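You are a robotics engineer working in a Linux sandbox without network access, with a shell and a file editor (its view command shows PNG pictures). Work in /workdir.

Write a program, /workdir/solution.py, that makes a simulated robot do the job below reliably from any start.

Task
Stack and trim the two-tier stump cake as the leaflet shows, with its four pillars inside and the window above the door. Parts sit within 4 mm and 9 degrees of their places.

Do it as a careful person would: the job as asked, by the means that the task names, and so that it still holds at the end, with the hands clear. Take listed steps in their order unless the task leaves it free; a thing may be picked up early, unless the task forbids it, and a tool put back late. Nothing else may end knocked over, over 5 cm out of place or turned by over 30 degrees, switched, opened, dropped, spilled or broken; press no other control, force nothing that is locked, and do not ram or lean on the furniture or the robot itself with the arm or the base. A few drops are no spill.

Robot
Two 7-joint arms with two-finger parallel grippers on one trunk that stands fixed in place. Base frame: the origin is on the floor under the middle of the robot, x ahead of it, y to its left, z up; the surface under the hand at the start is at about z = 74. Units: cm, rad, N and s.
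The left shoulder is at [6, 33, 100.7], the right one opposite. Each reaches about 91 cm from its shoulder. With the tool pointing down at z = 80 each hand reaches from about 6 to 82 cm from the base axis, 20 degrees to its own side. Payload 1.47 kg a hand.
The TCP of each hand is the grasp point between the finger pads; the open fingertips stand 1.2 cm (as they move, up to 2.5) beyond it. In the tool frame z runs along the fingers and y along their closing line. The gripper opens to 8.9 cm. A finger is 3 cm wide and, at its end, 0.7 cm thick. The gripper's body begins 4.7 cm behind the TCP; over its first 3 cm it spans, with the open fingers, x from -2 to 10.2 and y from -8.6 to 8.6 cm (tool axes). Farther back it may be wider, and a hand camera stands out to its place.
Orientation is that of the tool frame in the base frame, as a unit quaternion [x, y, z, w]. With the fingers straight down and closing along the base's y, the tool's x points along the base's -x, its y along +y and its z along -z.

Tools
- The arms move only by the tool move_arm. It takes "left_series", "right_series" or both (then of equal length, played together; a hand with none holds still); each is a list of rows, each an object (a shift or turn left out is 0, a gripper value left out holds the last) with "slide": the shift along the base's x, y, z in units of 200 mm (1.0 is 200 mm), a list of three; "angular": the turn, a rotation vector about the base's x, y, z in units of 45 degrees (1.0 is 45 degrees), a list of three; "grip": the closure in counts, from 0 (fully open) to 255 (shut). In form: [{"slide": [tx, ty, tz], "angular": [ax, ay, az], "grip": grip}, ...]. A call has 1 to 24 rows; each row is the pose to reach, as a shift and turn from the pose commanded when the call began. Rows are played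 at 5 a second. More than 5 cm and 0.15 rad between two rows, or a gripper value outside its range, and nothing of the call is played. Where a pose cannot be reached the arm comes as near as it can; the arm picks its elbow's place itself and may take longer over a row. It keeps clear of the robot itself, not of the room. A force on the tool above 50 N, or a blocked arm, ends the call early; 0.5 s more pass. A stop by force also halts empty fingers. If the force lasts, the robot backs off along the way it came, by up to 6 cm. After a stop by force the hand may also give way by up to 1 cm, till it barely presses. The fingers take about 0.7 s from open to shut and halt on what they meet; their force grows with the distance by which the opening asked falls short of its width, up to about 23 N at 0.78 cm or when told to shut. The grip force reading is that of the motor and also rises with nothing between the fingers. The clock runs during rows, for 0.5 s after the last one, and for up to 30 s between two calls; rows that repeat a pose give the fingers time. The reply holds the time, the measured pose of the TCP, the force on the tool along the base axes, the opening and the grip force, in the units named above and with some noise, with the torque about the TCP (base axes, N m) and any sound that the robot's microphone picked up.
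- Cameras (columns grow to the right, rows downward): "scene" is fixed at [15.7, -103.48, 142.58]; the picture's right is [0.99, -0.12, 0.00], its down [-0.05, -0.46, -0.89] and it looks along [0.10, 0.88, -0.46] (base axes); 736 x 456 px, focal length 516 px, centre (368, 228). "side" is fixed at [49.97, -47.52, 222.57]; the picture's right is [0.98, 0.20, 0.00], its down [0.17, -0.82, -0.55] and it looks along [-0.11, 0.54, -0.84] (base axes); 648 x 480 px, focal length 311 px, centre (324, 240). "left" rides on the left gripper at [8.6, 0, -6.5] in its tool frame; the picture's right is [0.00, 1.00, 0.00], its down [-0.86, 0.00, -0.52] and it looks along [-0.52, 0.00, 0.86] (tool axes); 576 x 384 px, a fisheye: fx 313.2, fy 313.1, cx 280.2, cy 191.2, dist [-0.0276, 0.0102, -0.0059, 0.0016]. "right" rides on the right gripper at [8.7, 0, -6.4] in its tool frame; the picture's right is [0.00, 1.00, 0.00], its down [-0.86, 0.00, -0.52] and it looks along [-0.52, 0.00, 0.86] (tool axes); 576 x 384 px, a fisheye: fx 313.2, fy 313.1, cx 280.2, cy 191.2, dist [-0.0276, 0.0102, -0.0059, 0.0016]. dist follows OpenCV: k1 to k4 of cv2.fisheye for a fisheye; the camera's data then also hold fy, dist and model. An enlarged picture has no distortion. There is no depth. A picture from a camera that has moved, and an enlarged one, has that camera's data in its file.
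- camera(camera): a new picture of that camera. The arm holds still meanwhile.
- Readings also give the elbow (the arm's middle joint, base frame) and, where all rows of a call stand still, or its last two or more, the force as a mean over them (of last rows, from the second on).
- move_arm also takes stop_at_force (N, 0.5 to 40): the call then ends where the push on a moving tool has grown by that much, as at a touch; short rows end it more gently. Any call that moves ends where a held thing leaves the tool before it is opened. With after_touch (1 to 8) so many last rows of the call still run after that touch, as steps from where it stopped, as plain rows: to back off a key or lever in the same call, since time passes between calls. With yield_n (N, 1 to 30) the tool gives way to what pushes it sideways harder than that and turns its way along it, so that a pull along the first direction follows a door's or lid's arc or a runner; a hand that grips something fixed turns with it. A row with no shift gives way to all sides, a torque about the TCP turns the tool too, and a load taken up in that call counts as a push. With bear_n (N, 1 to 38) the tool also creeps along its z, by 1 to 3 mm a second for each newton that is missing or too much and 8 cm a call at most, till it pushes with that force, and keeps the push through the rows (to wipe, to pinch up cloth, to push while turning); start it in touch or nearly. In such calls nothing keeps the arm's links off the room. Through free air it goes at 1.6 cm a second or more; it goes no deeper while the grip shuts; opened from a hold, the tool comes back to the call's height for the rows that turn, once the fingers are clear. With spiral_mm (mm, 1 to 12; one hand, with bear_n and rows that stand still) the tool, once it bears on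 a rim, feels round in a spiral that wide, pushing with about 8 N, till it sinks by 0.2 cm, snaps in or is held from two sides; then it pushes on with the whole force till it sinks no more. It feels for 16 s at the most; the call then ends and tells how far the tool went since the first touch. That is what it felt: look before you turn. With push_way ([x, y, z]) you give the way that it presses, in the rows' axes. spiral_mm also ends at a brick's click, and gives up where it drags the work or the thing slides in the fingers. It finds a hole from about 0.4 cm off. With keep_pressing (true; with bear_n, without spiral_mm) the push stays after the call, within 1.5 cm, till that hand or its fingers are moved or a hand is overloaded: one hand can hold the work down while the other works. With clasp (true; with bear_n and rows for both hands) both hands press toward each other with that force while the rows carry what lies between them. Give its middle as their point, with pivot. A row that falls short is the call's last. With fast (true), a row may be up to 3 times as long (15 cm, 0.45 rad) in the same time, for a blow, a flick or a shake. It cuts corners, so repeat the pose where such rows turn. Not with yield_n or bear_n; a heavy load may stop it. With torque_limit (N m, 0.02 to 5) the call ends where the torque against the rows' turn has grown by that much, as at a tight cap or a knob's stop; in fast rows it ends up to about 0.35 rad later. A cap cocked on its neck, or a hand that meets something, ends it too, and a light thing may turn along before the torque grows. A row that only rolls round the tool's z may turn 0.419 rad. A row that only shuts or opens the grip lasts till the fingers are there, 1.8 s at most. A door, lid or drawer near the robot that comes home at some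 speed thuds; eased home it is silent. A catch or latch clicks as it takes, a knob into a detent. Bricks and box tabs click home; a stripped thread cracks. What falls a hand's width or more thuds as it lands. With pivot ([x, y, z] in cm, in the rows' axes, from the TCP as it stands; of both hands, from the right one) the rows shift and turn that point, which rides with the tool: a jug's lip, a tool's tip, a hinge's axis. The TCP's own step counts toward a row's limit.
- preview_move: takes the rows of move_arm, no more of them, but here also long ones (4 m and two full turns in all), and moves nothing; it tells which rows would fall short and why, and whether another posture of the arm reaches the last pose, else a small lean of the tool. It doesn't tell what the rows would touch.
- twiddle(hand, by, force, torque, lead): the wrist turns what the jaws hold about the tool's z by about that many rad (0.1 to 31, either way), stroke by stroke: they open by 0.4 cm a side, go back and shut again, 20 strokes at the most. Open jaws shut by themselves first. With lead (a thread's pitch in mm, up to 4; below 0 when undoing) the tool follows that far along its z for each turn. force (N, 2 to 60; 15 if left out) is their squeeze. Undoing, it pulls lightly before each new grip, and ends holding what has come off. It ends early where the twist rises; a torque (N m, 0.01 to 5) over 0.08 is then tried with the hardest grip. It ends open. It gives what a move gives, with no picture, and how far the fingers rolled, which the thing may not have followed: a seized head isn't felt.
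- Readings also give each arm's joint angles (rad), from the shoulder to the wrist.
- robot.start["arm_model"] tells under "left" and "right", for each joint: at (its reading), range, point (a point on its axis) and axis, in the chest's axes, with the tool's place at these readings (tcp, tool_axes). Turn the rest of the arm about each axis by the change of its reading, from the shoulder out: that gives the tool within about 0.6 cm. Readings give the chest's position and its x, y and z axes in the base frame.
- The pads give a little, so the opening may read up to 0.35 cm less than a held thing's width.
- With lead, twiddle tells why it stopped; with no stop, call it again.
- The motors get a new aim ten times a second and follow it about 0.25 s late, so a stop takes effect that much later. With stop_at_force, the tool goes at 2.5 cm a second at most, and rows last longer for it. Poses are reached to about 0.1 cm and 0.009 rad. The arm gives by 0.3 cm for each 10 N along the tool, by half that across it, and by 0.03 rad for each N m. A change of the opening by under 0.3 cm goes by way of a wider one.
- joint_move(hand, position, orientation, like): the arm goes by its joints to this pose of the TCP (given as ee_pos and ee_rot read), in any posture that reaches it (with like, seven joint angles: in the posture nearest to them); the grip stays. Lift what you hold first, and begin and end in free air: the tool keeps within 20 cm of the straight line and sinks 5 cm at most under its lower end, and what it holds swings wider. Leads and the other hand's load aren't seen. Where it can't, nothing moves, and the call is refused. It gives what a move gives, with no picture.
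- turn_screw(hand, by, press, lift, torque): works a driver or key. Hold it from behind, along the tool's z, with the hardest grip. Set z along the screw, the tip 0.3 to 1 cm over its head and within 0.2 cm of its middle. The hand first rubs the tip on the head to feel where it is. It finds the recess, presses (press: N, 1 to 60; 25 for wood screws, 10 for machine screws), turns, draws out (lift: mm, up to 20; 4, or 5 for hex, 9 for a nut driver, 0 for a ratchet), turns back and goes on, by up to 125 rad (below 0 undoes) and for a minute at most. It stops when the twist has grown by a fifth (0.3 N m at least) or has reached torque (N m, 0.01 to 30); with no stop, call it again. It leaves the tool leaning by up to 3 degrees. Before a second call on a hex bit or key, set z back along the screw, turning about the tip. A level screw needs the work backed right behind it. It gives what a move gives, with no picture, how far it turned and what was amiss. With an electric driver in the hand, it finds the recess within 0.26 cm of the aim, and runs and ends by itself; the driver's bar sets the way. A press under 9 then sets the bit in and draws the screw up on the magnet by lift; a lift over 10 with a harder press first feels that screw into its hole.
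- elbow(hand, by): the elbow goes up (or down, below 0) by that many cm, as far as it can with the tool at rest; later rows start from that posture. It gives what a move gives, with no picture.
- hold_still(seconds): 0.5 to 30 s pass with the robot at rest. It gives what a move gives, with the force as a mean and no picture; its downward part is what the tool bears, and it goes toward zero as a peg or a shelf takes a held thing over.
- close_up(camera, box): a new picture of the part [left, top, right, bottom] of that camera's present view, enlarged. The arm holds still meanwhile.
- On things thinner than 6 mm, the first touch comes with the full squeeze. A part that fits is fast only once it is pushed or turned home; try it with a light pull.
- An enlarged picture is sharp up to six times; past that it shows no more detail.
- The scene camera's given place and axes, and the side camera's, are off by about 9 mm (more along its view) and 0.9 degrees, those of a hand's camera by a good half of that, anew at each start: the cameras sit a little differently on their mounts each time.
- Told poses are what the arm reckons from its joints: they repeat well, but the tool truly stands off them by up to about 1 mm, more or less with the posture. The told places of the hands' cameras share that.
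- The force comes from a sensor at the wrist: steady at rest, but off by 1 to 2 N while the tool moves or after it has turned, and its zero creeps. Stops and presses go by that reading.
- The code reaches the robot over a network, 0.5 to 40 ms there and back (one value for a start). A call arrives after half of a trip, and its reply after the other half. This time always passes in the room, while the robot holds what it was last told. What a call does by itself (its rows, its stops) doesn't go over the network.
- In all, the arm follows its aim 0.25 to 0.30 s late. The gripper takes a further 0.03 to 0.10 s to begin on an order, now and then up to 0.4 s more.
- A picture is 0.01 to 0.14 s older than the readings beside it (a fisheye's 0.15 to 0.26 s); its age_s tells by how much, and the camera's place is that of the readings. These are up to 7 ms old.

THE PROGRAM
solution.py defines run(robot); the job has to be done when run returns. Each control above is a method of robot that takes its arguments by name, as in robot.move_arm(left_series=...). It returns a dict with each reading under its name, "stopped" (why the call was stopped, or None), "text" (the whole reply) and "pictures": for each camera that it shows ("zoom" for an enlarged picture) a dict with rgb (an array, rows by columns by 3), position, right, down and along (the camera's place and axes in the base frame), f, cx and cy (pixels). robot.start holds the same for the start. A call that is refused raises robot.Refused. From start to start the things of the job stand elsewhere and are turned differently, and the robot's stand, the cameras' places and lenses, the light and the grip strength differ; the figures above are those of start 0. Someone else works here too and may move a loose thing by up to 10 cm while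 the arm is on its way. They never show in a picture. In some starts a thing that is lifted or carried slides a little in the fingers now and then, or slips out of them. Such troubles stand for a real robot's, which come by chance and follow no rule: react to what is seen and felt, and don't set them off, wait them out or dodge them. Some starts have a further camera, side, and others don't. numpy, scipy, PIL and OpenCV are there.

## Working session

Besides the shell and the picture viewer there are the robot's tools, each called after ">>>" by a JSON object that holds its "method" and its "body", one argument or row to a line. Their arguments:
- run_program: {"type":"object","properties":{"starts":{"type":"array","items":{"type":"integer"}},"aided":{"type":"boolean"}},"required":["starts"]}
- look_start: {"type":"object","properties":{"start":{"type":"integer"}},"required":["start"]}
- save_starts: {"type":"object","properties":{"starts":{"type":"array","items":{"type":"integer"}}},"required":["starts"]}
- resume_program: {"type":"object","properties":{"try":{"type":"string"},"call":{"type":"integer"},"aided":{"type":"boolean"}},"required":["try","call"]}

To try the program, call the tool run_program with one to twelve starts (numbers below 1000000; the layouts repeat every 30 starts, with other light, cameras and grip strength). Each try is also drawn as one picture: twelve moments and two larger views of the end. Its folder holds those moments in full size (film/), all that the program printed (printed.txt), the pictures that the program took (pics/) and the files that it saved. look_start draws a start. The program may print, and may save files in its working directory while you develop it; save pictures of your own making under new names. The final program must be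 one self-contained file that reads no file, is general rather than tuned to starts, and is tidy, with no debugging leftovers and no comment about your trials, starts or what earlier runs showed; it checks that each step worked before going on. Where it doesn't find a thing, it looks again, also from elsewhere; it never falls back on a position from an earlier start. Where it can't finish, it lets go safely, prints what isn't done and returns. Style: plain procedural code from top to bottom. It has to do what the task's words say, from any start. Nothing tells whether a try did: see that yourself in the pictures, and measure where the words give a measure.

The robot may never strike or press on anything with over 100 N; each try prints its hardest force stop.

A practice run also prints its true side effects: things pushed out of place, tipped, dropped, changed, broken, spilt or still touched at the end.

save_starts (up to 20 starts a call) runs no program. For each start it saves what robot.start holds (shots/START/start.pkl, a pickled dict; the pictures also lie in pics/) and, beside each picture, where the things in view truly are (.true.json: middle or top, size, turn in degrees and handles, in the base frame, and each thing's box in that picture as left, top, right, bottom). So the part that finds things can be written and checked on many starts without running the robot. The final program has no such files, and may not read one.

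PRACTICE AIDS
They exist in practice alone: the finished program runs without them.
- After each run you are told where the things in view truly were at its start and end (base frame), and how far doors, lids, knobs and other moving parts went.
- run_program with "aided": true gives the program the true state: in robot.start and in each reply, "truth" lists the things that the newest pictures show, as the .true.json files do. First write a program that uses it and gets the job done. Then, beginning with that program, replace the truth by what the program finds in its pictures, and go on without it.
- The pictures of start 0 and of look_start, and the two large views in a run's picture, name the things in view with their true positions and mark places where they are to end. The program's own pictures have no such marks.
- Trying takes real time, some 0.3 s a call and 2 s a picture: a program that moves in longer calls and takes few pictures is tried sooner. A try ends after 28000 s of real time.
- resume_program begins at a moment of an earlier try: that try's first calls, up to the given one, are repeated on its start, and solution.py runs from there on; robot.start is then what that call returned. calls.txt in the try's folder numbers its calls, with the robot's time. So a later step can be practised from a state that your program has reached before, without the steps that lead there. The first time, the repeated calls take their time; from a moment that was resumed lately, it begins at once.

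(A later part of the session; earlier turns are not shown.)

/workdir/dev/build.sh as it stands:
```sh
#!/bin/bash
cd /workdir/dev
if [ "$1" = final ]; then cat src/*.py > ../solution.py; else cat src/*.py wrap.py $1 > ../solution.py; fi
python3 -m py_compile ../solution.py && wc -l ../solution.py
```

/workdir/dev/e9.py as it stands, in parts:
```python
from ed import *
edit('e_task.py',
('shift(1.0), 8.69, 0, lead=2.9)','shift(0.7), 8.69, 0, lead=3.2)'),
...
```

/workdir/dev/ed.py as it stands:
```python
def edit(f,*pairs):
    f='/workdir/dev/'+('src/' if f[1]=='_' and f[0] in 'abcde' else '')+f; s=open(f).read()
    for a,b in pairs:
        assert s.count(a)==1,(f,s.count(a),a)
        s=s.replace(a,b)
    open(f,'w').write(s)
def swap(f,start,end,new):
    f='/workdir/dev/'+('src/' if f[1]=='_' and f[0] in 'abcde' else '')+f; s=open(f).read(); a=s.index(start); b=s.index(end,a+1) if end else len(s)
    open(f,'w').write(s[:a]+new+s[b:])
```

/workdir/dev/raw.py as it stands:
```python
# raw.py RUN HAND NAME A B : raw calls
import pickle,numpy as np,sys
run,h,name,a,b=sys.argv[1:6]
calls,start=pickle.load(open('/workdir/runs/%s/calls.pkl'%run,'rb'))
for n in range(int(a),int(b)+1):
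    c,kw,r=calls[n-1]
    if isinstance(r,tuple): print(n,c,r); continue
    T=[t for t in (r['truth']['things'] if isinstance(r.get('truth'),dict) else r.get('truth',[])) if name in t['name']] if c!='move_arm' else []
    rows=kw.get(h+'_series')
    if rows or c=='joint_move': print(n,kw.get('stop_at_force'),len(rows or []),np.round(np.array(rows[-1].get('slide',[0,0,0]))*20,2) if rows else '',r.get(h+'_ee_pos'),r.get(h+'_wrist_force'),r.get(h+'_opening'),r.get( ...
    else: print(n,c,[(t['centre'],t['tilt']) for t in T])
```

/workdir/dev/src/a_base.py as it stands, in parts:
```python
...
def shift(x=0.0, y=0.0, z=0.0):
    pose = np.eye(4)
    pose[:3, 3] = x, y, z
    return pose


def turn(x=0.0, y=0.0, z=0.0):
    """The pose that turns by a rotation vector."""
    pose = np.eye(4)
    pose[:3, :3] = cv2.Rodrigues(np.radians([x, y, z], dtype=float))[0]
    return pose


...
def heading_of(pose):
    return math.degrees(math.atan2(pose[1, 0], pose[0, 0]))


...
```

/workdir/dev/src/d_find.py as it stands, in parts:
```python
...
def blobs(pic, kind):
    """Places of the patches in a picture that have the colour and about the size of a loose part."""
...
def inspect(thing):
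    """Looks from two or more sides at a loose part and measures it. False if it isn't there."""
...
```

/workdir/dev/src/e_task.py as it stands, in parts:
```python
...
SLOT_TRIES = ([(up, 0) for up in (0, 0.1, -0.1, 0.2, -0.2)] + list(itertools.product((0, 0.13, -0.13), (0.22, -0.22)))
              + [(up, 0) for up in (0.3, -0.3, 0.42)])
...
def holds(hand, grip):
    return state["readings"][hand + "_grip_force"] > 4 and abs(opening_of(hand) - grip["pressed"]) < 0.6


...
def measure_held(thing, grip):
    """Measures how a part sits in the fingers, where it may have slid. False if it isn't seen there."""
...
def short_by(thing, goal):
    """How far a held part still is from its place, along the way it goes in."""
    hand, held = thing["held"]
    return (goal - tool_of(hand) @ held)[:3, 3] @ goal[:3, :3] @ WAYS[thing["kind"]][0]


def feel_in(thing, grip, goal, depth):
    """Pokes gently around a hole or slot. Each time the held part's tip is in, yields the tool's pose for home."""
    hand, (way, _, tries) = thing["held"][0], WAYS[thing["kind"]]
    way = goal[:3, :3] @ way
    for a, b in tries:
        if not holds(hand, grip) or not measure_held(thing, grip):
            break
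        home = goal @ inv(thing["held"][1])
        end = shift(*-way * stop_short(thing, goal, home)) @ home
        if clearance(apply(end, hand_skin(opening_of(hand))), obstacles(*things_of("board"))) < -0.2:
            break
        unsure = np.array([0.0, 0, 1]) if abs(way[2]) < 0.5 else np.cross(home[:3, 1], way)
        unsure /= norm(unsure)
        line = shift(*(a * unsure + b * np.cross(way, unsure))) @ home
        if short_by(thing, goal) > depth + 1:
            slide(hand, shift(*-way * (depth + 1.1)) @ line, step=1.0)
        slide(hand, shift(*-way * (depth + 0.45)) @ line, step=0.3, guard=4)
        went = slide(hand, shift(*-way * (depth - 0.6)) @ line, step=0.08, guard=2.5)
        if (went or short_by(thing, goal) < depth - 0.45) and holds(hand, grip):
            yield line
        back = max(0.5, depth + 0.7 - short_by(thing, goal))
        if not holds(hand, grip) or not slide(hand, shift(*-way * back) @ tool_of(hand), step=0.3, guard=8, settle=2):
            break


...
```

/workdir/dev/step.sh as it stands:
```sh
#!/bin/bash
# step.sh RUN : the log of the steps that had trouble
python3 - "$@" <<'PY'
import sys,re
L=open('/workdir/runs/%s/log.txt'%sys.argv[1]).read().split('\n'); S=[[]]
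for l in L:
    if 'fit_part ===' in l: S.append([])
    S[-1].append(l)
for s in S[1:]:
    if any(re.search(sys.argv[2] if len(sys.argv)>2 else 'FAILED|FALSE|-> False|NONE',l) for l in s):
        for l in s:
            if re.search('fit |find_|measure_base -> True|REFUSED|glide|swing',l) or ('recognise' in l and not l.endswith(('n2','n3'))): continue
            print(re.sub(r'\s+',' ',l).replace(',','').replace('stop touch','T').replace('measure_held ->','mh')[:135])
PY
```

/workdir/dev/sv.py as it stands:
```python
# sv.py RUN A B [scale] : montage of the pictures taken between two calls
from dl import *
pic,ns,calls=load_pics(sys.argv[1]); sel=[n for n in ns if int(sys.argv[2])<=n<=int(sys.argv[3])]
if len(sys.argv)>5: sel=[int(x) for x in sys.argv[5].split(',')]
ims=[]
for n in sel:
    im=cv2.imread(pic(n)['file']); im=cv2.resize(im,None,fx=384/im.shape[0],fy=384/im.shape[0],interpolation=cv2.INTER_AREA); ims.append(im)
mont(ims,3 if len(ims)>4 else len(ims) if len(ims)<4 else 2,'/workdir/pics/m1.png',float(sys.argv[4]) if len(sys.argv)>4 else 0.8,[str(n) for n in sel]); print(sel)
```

```bash
cd /workdir/dev; sed -n 254,437p src/d_find.py; awk '$1>=400 && $1<=422' ../runs/022_start78/log.txt | cut -c1-130; grep -n "recognise" ../runs/022_start78/log.txt | head -14 | cut -c1-110; python3 sv.py 022_start78 400 422 0.8
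```

```text
def recognise(thing, look, pics, middle):
    """The pose of a loose part whose coloured piece is at about middle, and how well it fits."""
    shape, others = SHAPES[look], obstacles(thing, *things_of("room", "board"))
    around, guesses = middle + box(*[(-4.5, 4.5)] * 2, (-1, 1)), []
    for rest in RESTING[look]:
        poses = [shift(*middle) @ turn(z=yaw) @ rest @ shift(*-shape[0]["middle"]) for yaw in range(0, 360, 15)]
        guesses += [(colour_match(pics, shape, pose, others, around) * afloat(shape, pose, 1.5), pose) for pose in poses]
    fits = []
    for _, guess in sorted(guesses, key=lambda guess: -guess[0]):
        if len(fits) < 5 and all(norm(turn_of(guess @ inv(tried))) > 35 for _, _, tried in fits):
            pose, _ = fit(pics, shape, guess, (1, 1, 1, 25, 25, 25), others, reach=1.0)
            pose, support = fit(pics, shape, pose, (1, 1, 1, 25, 25, 25), others, reach=0.4)
            fits.append((support * colour_match(pics, shape, pose, others, around) ** 0.5 * afloat(shape, pose, 0.8), pose, guess))
    score, pose, _ = max(fits, key=lambda entry: entry[0])
    return level_spin(thing["kind"], pose), score


def inspect(thing):
    """Looks from two or more sides at a loose part and measures it. False if it isn't there."""
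    look = "upturned" if thing["kind"] == "fungus" and tilt_of(thing["pose"]) > 100 else thing["kind"]
    point = apply(thing["pose"], SHAPES[look][0]["middle"])
    looks, pics, normal, push = [], [], 0.02 * np.eye(3), 0.02 * point
    while len(pics) < 3 and len(looks) - len(pics) < 2:
        pic = view(HANDS, point + lathe([(5.0, 0)], sides=8), looks, skip=[thing])
        if not pic:
            break
        looks.append(pic)
        near = [place for place, _ in blobs(pic, look) if norm(place[:2] - point[:2]) < 4.5]
        if near:
            pics.append(pic)
            eye = pic["pose"][:3, 3]
            ray = min(near, key=lambda place: norm(place - point)) - eye
            across = np.eye(3) - np.outer(ray, ray) / (ray @ ray)
            normal, push = normal + across, push + across @ eye
            point = np.linalg.solve(normal, push)
        if near and len(pics) > 1:
            pose, score = recognise(thing, look, pics, point)
            if score > (0.65 if len(pics) == 2 else 0.45):
                thing["pose"] = pose
                return True
    return False


def table_grid():
    wall = things_of("room")[0]["pose"][0, 3] + 19.5
    return grid_of((wall - 62, wall - 1), (-72, 72))


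def survey():
    """Plain pictures of the whole table, from both hands."""
    wall, pics = things_of("room")[0]["pose"][0, 3] + 19.5, []
    nudge = np.array([(0, 0), (5, -7), (-4, 7)][state["surveys"] % 3])
    state["surveys"] += 1
    for hand in sorted(HANDS, key=lambda hand: abs(tool_of(hand)[1, 3])):
        side = 1 if hand == "left" else -1
        places = [(wall - back, across * side) for back, across in ((42, 14), (20, 34), (42, 46))]
        for place in [thing["lost"] + (4, 8 * side) for thing in state["things"] if thing["lost"] is not None] + places:
            target = np.r_[place + nudge, state["table"]]
            choices = [(abs(math.sin(math.radians(heading))) * 4 + abs(pitch + 15) / 15 + (distance - 36) / 6,
                        viewpoint(target, distance, heading, pitch))
                       for heading, pitch, distance in itertools.product(range(0, 360, 20), (-15, 0, 15), (36, 42))]
            if go_to_best([hand], choices):
                pics.append(snap(hand))
    return pics


def hole_places(thing):
    """Points around a tier's holes, but for those that something stands over."""
    holes = [piece for piece in thing["shape"] if piece["colour"] == "dark"]
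    free = [piece for piece in holes if clearance(apply(thing["pose"], [piece["middle"] + (0, 0, 1)]), obstacles(thing)) > 0]
    return corners_of(free or holes, thing["pose"], 0.8 if len(free) > 2 else 1.2)


def hole_views(hand, cake):
    """Pictures of the cake's holes from many sides, each with the holes' pixels and cm per pixel there."""
    ways = np.array(list(itertools.product(range(0, 360, 30), (-32, -10, 14), (-22, 0, 22), (23, 34))), float)
    marks = np.c_[np.cos(np.radians(ways[:, 0])), np.sin(np.radians(ways[:, 0])), ways[:, 1:] / (28, 28, 14)]
    used, seen = [], []
    while len(seen) < 6 and len(used) < 14:
        middle = apply(cake["pose"], (0, -0.7, 0))
        poses = [viewpoint(middle, distance, heading, pitch, roll) for heading, pitch, roll, distance in ways]
        novelty = np.min([norm(marks - marks[k], axis=1) for k in used], axis=0) if used else 0 * ways[:, 0]
        if not go_to_best([hand], list(zip(-4 * novelty, poses))):
            break
        used.append(int(np.argmin([norm(pose - tool_of(hand)) for pose in poses])))
        pic = zoom(hand, hole_places(cake))
        grid = grid_of(middle[0] + np.array([-12, 12]), middle[1] + np.array([-12, 12]))
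        pose, score = find_tier("cake", [pic], grid, [middle[2]])
        pose, support = fit([pic], cake["shape"], pose, (1, 1, 1, 3, 3, 3), reach=0.4)
        if score > 0.5 and support > 0.7 and norm(pose[:2, 3] - cake["pose"][:2, 3]) < 2.5:
            pixels = project(pic, apply(pose, CAKE_HOLES))
            seen.append((pic, pixels, within(pic, pixels, 20) * norm(middle - pic["pose"][:3, 3]) / pic["f"][0]))
        elif (pose := find_cake([snap(hand)], 0.65)) is not None:
            cake["pose"] = pose
    return seen


def calibrate(cake):
    """Finds the cake, how the hand cameras sit and how the joints read off. False if the pictures disagree."""
    seen = {hand: hole_views(hand, cake) for hand in HANDS}
    likely = np.tile([0.45, 0.45, 0.8] + [0.35] * 3 + [0.06] * 7, 2)

    def errors(x):
        places, misses = apply(cake["pose"] @ shift(*x[:3]) @ turn(z=x[3]), CAKE_HOLES), []
        for hand, own in zip(HANDS, x[4:].reshape(2, 13)):
            for pic, pixels, scale in seen[hand]:
                pose = drift(hand, pic["joints"], own[6:]) @ pic["told"] @ motion(own[:6])
                misses.append((project(dict(pic, pose=pose), places) - pixels) * scale[:, None] / 0.02)
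        return np.r_[np.ravel(misses), x[4:] / likely]

    best = least_squares(errors, np.zeros(30))
    if best.cost > 250 or min(len(views) for views in seen.values()) < 4:
        return False
    cake["pose"] = cake["pose"] @ shift(*best.x[:3]) @ turn(z=best.x[3])
    for hand, own in zip(HANDS, best.x[4:].reshape(2, 13)):
        state["mount"][hand], state["bias"][hand] = motion(own[:6]), own[6:]
    return True


def find_cake(pics, least):
    """The large tier by its holes, or by the small tier's once that covers them. None if it scores too low."""
    known, top = things_of("cake")[0]["pose"], state["table"] + CAKE_HEIGHT
    grid, yaws = grid_of((25, 85), (-36, 36)), np.arange(0, 360, 2.5)
    if known is not None:
        grid = grid_of(known[0, 3] + np.array([-20, 20]), known[1, 3] + np.array([-20, 20]))
        yaws = heading_of(known) + np.arange(-35, 36, 2.5)
    if any(tier["done"] for tier in things_of("tier")):
        pose, score = find_tier("tier", pics, grid, [top + TIER_SEAT[2, 3] + TIER_HEIGHT], yaws)
        pose = pose @ inv(TIER_SEAT)
    else:
        pose, score = find_tier("cake", pics, grid, [top], yaws)
    if score < least:
        return None
    return pose if known is None or norm(pose[:2, 3] - known[:2, 3]) > 1 else known


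def find_ring(pics):
    """The pastry ring by its bright rim. None if it isn't seen."""
    grid = table_grid()
    rim = colour_map(pics, "white", grid, [state["table"] + 4], obstacles(*things_of("ring")))
    rim = np.sqrt(cv2.morphologyEx(rim.astype(np.float32), cv2.MORPH_TOPHAT, np.ones((5, 5))).clip(0))
    pose, score = best_match([(rim, lathe([(4.15, 0)])[:, :2], 1)], grid, [0])
    return shift(z=state["table"]) @ pose if score > 0.25 else None


def take_stock():
    """Surveys the table and notes where everything is that isn't yet on the cake."""
    pics, grid = survey(), table_grid()
    room, cake, tier, rack, ring = (things_of(kind)[0] for kind in ("room", "cake", "tier", "rack", "ring"))
    pose = find_cake(pics, 0.65)
    if pose is not None:
        move_thing(cake, pose)
    if not tier["done"] and not tier["held"]:
        heights = np.array([4, 2.5, 1] + ([CAKE_HEIGHT + 0.8] if state["surveys"] > 1 else []))
        pose, score = find_tier("tier", pics, grid, state["table"] + TIER_HEIGHT + heights)
        tier["pose"] = pose if score > 0.52 else None
        if score > 0.52 and abs(pose[2, 3] - state["table"] - 4) < 0.5:
            ring["pose"] = shift(*pose[:2, 3], state["table"])
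        elif ring["pose"] is None:
            ring["pose"] = find_ring(pics)
    pose = find_rack(pics, grid, rack)
    if pose is not None:
        move_thing(rack, pose)
    if state["surveys"] == 1:
        room["pose"] = find_leaflet(pics, cake)
    state["things"] = [thing for thing in state["things"] if thing["kind"] != "board"]
    for pose, shape in find_boards(pics, grid):
        add_thing("board", pose, shape)
    for kind in ("door", "fungus", "toadstool", "pillar", "candle"):
        loose = [thing for thing in things_of(kind) if not (thing["done"] or thing["base"] or thing["held"])]
        for thing in loose:
            thing["pose"], thing["rough"] = None, True
        found = find_standing(kind, pics, grid) + find_lying(kind, pics, grid) if loose and kind in RACK_PLACES else []
        for look in [kind] + ["upturned"] * (kind == "fungus" and state["surveys"] > 1) if loose and kind in AREAS else ():
            for point in sightings(pics, look)[:len(loose) + 2]:
                showing = [pic for pic in pics if any(norm(point - place) < 3.5 for place, _ in blobs(pic, look))]
                found += [recognise(loose[0], look, showing, point)] if showing else []
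        places = state["places"][kind] = []
        for pose, _ in sorted(found, key=lambda entry: -entry[1]):
            if all(norm(apply(pose - other, SHAPES[kind][0]["middle"])) > 1.5 for other in places):
                places.append(pose)
        for thing in loose:
            thing["pose"] = places.pop(0) if places else None
 400   660   fit sits+ [-0.0, 0.01, -0.08, 1.7, -1.5, -0.3] sup 1.00
 400   660  sits -> home [-0.01, 0.03, -0.03, 2.2, 0.1, -0.3] ERR [-0.03, -0.06, 0.07] yaw -45/-45 tilt 2/3
 400   660 fit_part === fungus
 412   675   inspect -> FALSE
 418   683    recognise -> upturned [37.0, -41.65, 74.66] h129.0 t179.8 0.50 n2
 422   690    recognise -> upturned [37.0, -41.64, 74.68] h129.0 t179.8 0.49 n3
 422   690  plan_for -> right fam37 c12.1 final False w5.7 pick [36.01, -42.43, 76.48] h69.0 t179.8 put [36.85, -6.32, 76.7] h75.0
24:  65    80  recognise -> door [33.7, 13.64, 76.72] h166.3 t0.3 0.50 n5
25:  65    80  recognise -> door [31.88, 15.88, 77.18] h-135.6 t104.5 0.09 n5
26:  65    80  recognise -> fungus [40.84, -11.95, 75.57] h-91.5 t1.3 0.53 n3
27:  65    80  recognise -> fungus [57.33, -37.84, 74.76] h-19.4 t1.0 0.55 n3
28:  65    80  recognise -> fungus [37.14, -41.6, 74.88] h-50.6 t0.5 0.44 n3
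29:  65    80  recognise -> toadstool [50.49, 28.91, 75.17] h-5.0 t62.8 0.63 n3
30:  65    80  recognise -> toadstool [36.91, 36.74, 74.78] h-18.5 t72.0 0.55 n3
95: 212   326    recognise -> door [33.74, 13.72, 76.76] h167.5 t1.2 0.86 n2
110: 264   396    recognise -> door [35.13, 19.24, 76.68] h163.8 t1.1 0.66 n3
111: 264   396    recognise -> fungus [57.35, -37.85, 74.77] h-19.8 t0.1 0.48 n4
112: 264   396    recognise -> fungus [40.82, -11.93, 75.41] h-84.4 t4.4 0.36 n3
113: 264   396    recognise -> fungus [36.75, -41.42, 74.8] h-11.0 t12.0 0.14 n4
114: 264   396    recognise -> upturned [37.36, -41.8, 74.67] h140.2 t172.8 0.16 n4
115: 264   396    recognise -> upturned [57.34, -37.76, 74.98] h159.8 t163.4 0.27 n4
[400, 403, 412, 415, 418, 422]
```

View /workdir/pics/m1.png

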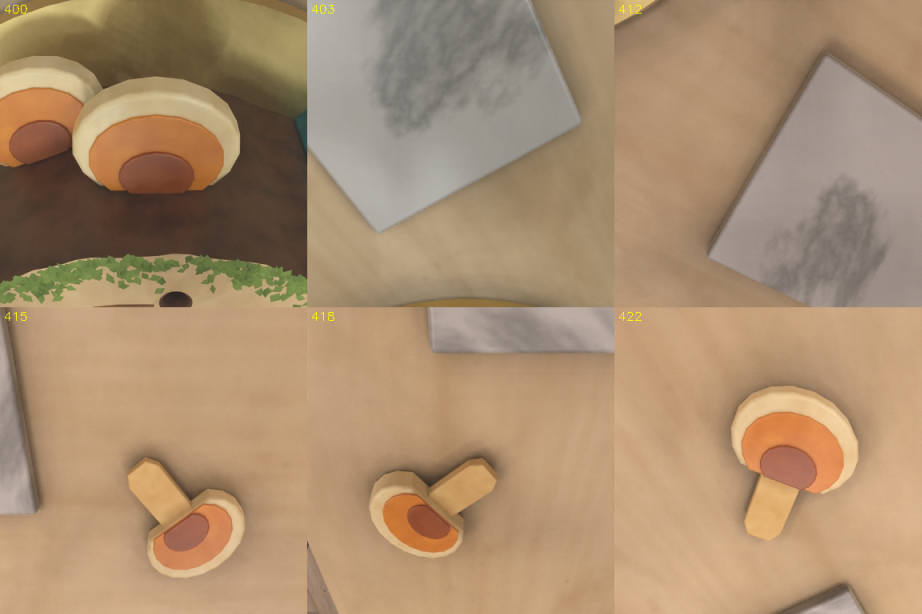

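```bash
cd /workdir/dev; python3 - <<'E'
from ed import *
edit('d_find.py',('''        looks.append(pic)
        near = [place for place, _ in blobs(pic, look)''','''        looks.append(pic)
        if look == "upturned" and any(norm(place[:2] - point[:2]) < 4.5 for place, _ in blobs(pic, "fungus")):
            thing["pose"] = shift(*thing["pose"][:3, 3]) @ turn(z=heading_of(thing["pose"]) + 180)
            return inspect(thing)
        near = [place for place, _ in blobs(pic, look)'''))
E
python3 raw.py 022_start64 left door 227 256 | cut -c1-110; python3 raw.py 022_start64 left door 295 310 | cut -c1-110;  grep "measure_base ->" ../runs/022_start64/log.txt | sed -n 6,8p
```

```text
227 None 9 [ -0.05  -0.06 -12.  ] [36.3, -0.45, 79.46] [-0.7, -0.8, -0.6] 3.35 19.1 
228 close_up [([38.5, -0.4, 78.5], 1)]
229 None 1 [ 0.21  0.14 -0.65] [36.58, -0.28, 78.84] [-0.5, -0.7, -0.5] 3.35 19.1 
230 4 2 [ 0.58 -0.02 -0.03] [37.14, -0.24, 78.8] [0.0, 0.1, -0.2] 3.35 18.8 
231 2.5 14 [ 1.07 -0.05  0.01] [37.93, -0.31, 78.82] [0.1, -0.3, 0.1] 3.35 18.4 STOP
232 8 6 [-1.02 -0.01  0.  ] [36.92, -0.38, 78.8] [0.1, 0.0, -0.2] 3.35 18.8 
233 close_up [([39.1, -0.3, 77.8], 1)]
234 4 2 [0.3  0.12 0.11] [37.21, -0.21, 78.88] [0.1, -0.1, -0.4] 3.35 19.2 
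235 2.5 14 [ 1.06 -0.04  0.03] [38.05, -0.27, 78.86] [0.0, 0.0, -1.0] 3.35 19.2 STOP
236 8 6 [-1.08 -0.01  0.  ] [36.94, -0.3, 78.99] [-0.1, 0.2, -0.3] 3.35 18.6 
237 close_up [([39.1, -0.3, 78.0], 1), ([43.8, 27.5, 74.4], 0)]
238 4 2 [ 0.29  0.03 -0.3 ] [37.11, -0.21, 78.81] [0.3, -0.2, 0.0] 3.35 19.2 STOP
239 2.5 15 [ 1.17 -0.04 -0.12] [37.55, -0.29, 78.81] [0.1, 0.2, 0.1] 3.35 18.6 STOP
240 8 4 [-0.57 -0.01  0.  ] [36.96, -0.28, 78.8] [-0.2, -0.2, 0.0] 3.35 18.5 
241 close_up [([39.1, -0.2, 77.8], 1), ([43.8, 27.5, 74.4], 0)]
242 4 2 [0.29 0.01 0.2 ] [37.19, -0.31, 78.91] [0.0, 0.1, -0.4] 3.35 18.8 
243 2.5 14 [1.11 0.05 0.09] [37.76, -0.27, 78.98] [-0.9, -0.3, 0.0] 3.35 18.9 STOP
244 8 5 [-0.76 -0.01  0.  ] [37.03, -0.25, 78.95] [0.0, 0.0, -0.4] 3.35 19.1 
245 close_up [([39.2, -0.2, 78.0], 1), ([43.8, 27.5, 74.4], 0)]
246 4 2 [ 0.2   0.01 -0.39] [37.06, -0.27, 78.76] [0.0, 0.1, 0.5] 3.35 19.2 STOP
247 2.5 16 [ 1.22  0.04 -0.2 ] [37.42, -0.21, 78.79] [0.1, -0.1, 0.2] 3.35 18.7 STOP
248 8 4 [-0.5  -0.01  0.  ] [36.86, -0.23, 78.8] [-0.1, -0.2, -0.1] 3.35 19.1 
249 close_up [([39.0, -0.2, 77.8], 1), ([43.8, 27.5, 74.4], 0)]
250 4 2 [ 0.39 -0.24 -0.01] [37.22, -0.54, 78.79] [-1.3, 0.7, 2.4] 3.35 19.2 
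251 2.5 14 [ 1.08  0.08 -0.  ] [37.5, -0.45, 78.78] [0.1, 0.1, 0.4] 3.35 18.9 STOP
252 8 4 [-0.5  -0.01  0.  ] [36.99, -0.53, 78.79] [-0.1, 0.0, 0.1] 3.35 18.6 
253 close_up [([39.2, -0.5, 77.8], 1)]
254 4 2 [ 0.26  0.48 -0.01] [37.29, -0.01, 78.8] [0.2, -0.4, 0.3] 3.35 19.1 
255 2.5 13 [ 1.01 -0.02 -0.02] [37.3, -0.03, 78.8] [0.1, 0.0, 0.4] 3.35 18.8 STOP
256 8 4 [-0.5  -0.01  0.  ] [36.77, -0.04, 78.74] [0.3, -0.1, -0.4] 3.35 18.2 
295 None 9 [  0.05   0.   -12.05] [36.51, -0.3, 79.39] [0.0, -0.1, -0.3] 3.35 18.6 
296 close_up [([38.7, -0.2, 78.4], 1), ([43.8, 27.5, 74.4], 0)]
297 None 1 [ 0.1   0.02 -0.59] [36.66, -0.24, 78.8] [-0.1, -0.1, -0.5] 3.35 19.0 
298 4 3 [ 0.6  -0.03 -0.  ] [37.22, -0.27, 78.8] [-0.1, 0.1, 0.6] 3.35 18.4 
299 2.5 14 [ 1.09  0.01 -0.  ] [38.3, -0.28, 78.8] [1.2, -0.5, -0.4] 3.35 18.9 STOP
300 4 8 [ 1.76  0.04 -0.  ] [38.52, -0.3, 78.82] [0.1, 0.0, 0.2] 3.35 18.5 STOP
301 None 1 [-0.2   0.04 -0.1 ] [38.43, -0.29, 78.79] [3.7, -0.5, 0.5] 3.35 18.4 
302 4 7 [ 1.63  0.05 -0.07] [38.41, -0.27, 78.78] [0.0, 0.2, 0.6] 3.35 18.8 STOP
303 None 1 [-0.2   0.01  0.1 ] [38.22, -0.24, 78.8] [0.2, 0.0, 0.0] 3.35 18.7 
304 4 8 [ 1.84 -0.    0.08] [40.05, -0.22, 78.84] [-0.1, 0.0, -0.2] 3.35 18.7 
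305 3 16 [ 1.26 -0.    0.04] [40.16, -0.22, 78.87] [0.2, -0.3, -0.7] 3.35 18.7 STOP
306 None 1 [-0.2  -0.02 -0.23] [40.07, -0.26, 78.78] [1.5, 0.0, 2.5] 3.35 18.5 
307 3 16 [ 1.24  0.04 -0.14] [40.03, -0.27, 78.78] [-0.2, 1.1, 3.4] 3.35 18.6 STOP
308 None 1 [-0.2   0.03  0.18] [39.76, -0.27, 78.79] [-0.3, -0.2, 0.7] 3.35 18.2 
309 4 2 [0.3  0.03 0.17] [40.06, -0.19, 78.84] [0.4, -0.1, -0.8] 3.35 18.6 STOP
310 None 2 [0 0 0] [39.97, -0.14, 78.95] [0.0, 0.0, 0.1] 4.97 0.1 
 224   361   measure_base -> True ERR [-0.13, -0.06, -0.0] yaw -89/-89 tilt 0/0
 292   442   measure_base -> True ERR [-0.11, -0.06, 0.02] yaw -89/-89 tilt 0/0
 331   493   measure_base -> True ERR [-0.1, -0.07, 0.03] yaw -89/-89 tilt 0/0
```

```bash
cd /workdir/dev; python3 - <<'E'
from ed import *
edit('e_task.py',('''    way = goal[:3, :3] @ way
    for a, b in tries:
        if not holds(hand, grip) or not measure_held(thing, grip):
            break
        home =''','''    way, level, tries = goal[:3, :3] @ way, tries is SLOT_TRIES, list(tries)
    while tries and holds(hand, grip) and measure_held(thing, grip):
        a, b = tries.pop(0)
        home ='''),
('''np.array([0.0, 0, 1]) if abs(way[2]) < 0.5 else''','''np.array([0.0, 0, 1]) if level else'''),
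('''            yield line
''','''            yield line
        elif level and not b and short_by(thing, goal) < depth - 0.18:  # The tab is level with the slot, but catches a side.
            tries[:0] = [(a, aside) for aside in (0.11, -0.11, 0.2, -0.2)]
'''))
E
sed -n '/^def feel_in/,/^def push_home/p' src/e_task.py; ./step.sh 022_start65 | cut -c1-125 | head -40; awk '$1>=736 && $1<=743' ../runs/022_start79/log.txt | cut -c1-200
```

```text
def feel_in(thing, grip, goal, depth):
    """Pokes gently around a hole or slot. Each time the held part's tip is in, yields the tool's pose for home."""
    hand, (way, _, tries) = thing["held"][0], WAYS[thing["kind"]]
    way, level, tries = goal[:3, :3] @ way, tries is SLOT_TRIES, list(tries)
    while tries and holds(hand, grip) and measure_held(thing, grip):
        a, b = tries.pop(0)
        home = goal @ inv(thing["held"][1])
        end = shift(*-way * stop_short(thing, goal, home)) @ home
        if clearance(apply(end, hand_skin(opening_of(hand))), obstacles(*things_of("board"))) < -0.2:
            break
        unsure = np.array([0.0, 0, 1]) if level else np.cross(home[:3, 1], way)
        unsure /= norm(unsure)
        line = shift(*(a * unsure + b * np.cross(way, unsure))) @ home
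        if short_by(thing, goal) > depth + 1:
            slide(hand, shift(*-way * (depth + 1.1)) @ line, step=1.0)
        slide(hand, shift(*-way * (depth + 0.45)) @ line, step=0.3, guard=4)
        went = slide(hand, shift(*-way * (depth - 0.6)) @ line, step=0.08, guard=2.5)
        if (went or short_by(thing, goal) < depth - 0.45) and holds(hand, grip):
            yield line
        elif level and not b and short_by(thing, goal) < depth - 0.18:  # The tab is level with the slot, but catches a side.
            tries[:0] = [(a, aside) for aside in (0.11, -0.11, 0.2, -0.2)]
        back = max(0.5, depth + 0.7 - short_by(thing, goal))
        if not holds(hand, grip) or not slide(hand, shift(*-way * back) @ tool_of(hand), step=0.3, guard=8, settle=2):
            break


def push_home(thing, grip, goal, line):
 263 418 fit_part === fungus
 274 433 recognise -> fungus [61.63 -30.03 74.49] h-77.5 t0.5 0.98 n2
 274 433 plan_for -> right fam0 c3.4 final True w6.0 pick [59.81 -30.42 76.49] h-167.5 t176.1 put [47.9 0.71 80.12] h-113.6 t
 283 451 grasp -> True open 4.48 gf 14.9 at [61.67 -30.04 74.5] h-77.5 t0.4 ERR [-0.05 -0.17 -0.05] yaw -77/-78 tilt 0/0
 285 454 insert -> FALSE
 287 457 take_stock 
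 300 474 go_to_best -> FAILED
 312 489 recognise -> fungus [35.06 -6.63 74.67] h86.5 t21.3 0.20 n3
 312 489 recognise -> upturned [45.49 -1.91 74.62] h109.1 t163.8 0.11 n3
 312 489 recognise -> upturned [61.27 27.08 75.47] h-57.8 t162.3 0.14 n2
 312 489 recognise -> toadstool [44.71 36.85 75.41] h72.3 t72.5 0.56 n3
 312 489 recognise -> toadstool [48.41 55.94 74.84] h44.6 t73.5 0.47 n2
 321 516 recognise -> fungus [62.35 -29.92 74.47] h-77.5 t0.5 0.95 n2
 321 516 plan_for -> right fam0 c2.9 final True w6.0 pick [60.54 -30.33 76.48] h-167.6 t176.3 put [47.9 0.71 80.12] h-113.6 t
 329 531 grasp -> True open 4.48 gf 14.6 at [62.41 -29.91 74.49] h-77.5 t0.4 ERR [-0.01 -0.14 -0.06] yaw -78/-78 tilt 0/0
 337 544 mh True ERR [0.06 -0.04 -0.14] yaw -24/-24 tilt 0/0
 340 550 feel_in -> in at [0.05 -2.25 -0.01 -0.3 0.2 0.4]
 342 554 T 3 [47.94 0.8 80.08] F [-0.6 -1.7 -1.5]
 342 554 push_home -> True end [-0.01 0.12 -0.04 0.3 -0.0 -0.1]
 345 558 sits -> home [-0.05 -0.05 -0.08 2.5 0.3 -0.3] ERR [-0.08 -0.16 -0.01] yaw -24/-24 tilt 3/3
 382 622 fit_part === fungus
 396 641 inspect -> FALSE
 407 655 recognise -> fungus [35.42 -6.93 74.93] h99.8 t16.2 0.97 n2
 407 655 plan_for -> left fam0 c2.7 final True w6.0 pick [36.62 -6.56 77.35] h10.6 t167.6 put [44.89 19.09 82.34] h132.9 t176
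 416 673 grasp -> True open 4.48 gf 14.1 at [35.33 -6.96 74.93] h99.7 t16.3 ERR [-0.1 -0.13 0.01] yaw 100/100 tilt 16/17
 424 686 mh True ERR [-0.05 -0.04 0.14] yaw -137/-137 tilt 0/1
 426 691 T 2.5 [42.85 21.34 82.21] F [-0.1 0.1 -0.2]
 428 692 mh True ERR [-0.06 -0.02 0.15] yaw -137/-137 tilt 0/0
 430 697 feel_in -> in at [-0.04 -2.21 0.06 0.1 0.3 -0.0]
 432 701 T 3 [44.43 19.54 82.31] F [-0.4 0.8 0.0]
 432 701 push_home -> True end [0.05 -0.05 0.08 0.3 -0.1 0.1]
 435 704 sits -> home [0.04 -0.03 -0.05 2.3 -0.1 0.4] ERR [-0.02 -0.13 0.03] yaw -137/-137 tilt 2/3
 736  1123  grasp -> True open 0.87 gf 16.5 at [68.83, 30.22, 74.51] h-86.1 t0.6 ERR [-0.07, 0.06, 0.06] yaw -86/-86 tilt 1/0
 741  1131    fit measure_base+ [0.01, -0.0, -0.02, 0.0, 0.0, -0.1] sup 1.00
 741  1131   measure_base -> True ERR [0.05, 0.18, 0.14] yaw -86/-86 tilt 0/0
 741  1131   free_move -> FAILED left to [64.6, 3.63, 100.06] h-41.2 t179.8 from [60.36, 11.14, 109.25] h-59.7 t165.0
 743  1132    fit measure_base+ [-0.03, -0.01, -0.01, 0.0, 0.0, -0.0] sup 1.00
 743  1132   measure_base -> True ERR [0.04, 0.21, 0.13] yaw -86/-86 tilt 0/0
 743  1132   free_move -> FAILED left to [64.59, 3.66, 100.05] h-41.2 t179.8 from [60.35, 11.03, 109.28] h-60.2 t165.1
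 743  1132  insert -> FALSE
 743  1132  set_down [68.83, 30.22, 74.51] h-86.1 t0.6
```

```bash
cd /workdir/dev; ./build.sh
```

```text
1929 ../solution.py
```

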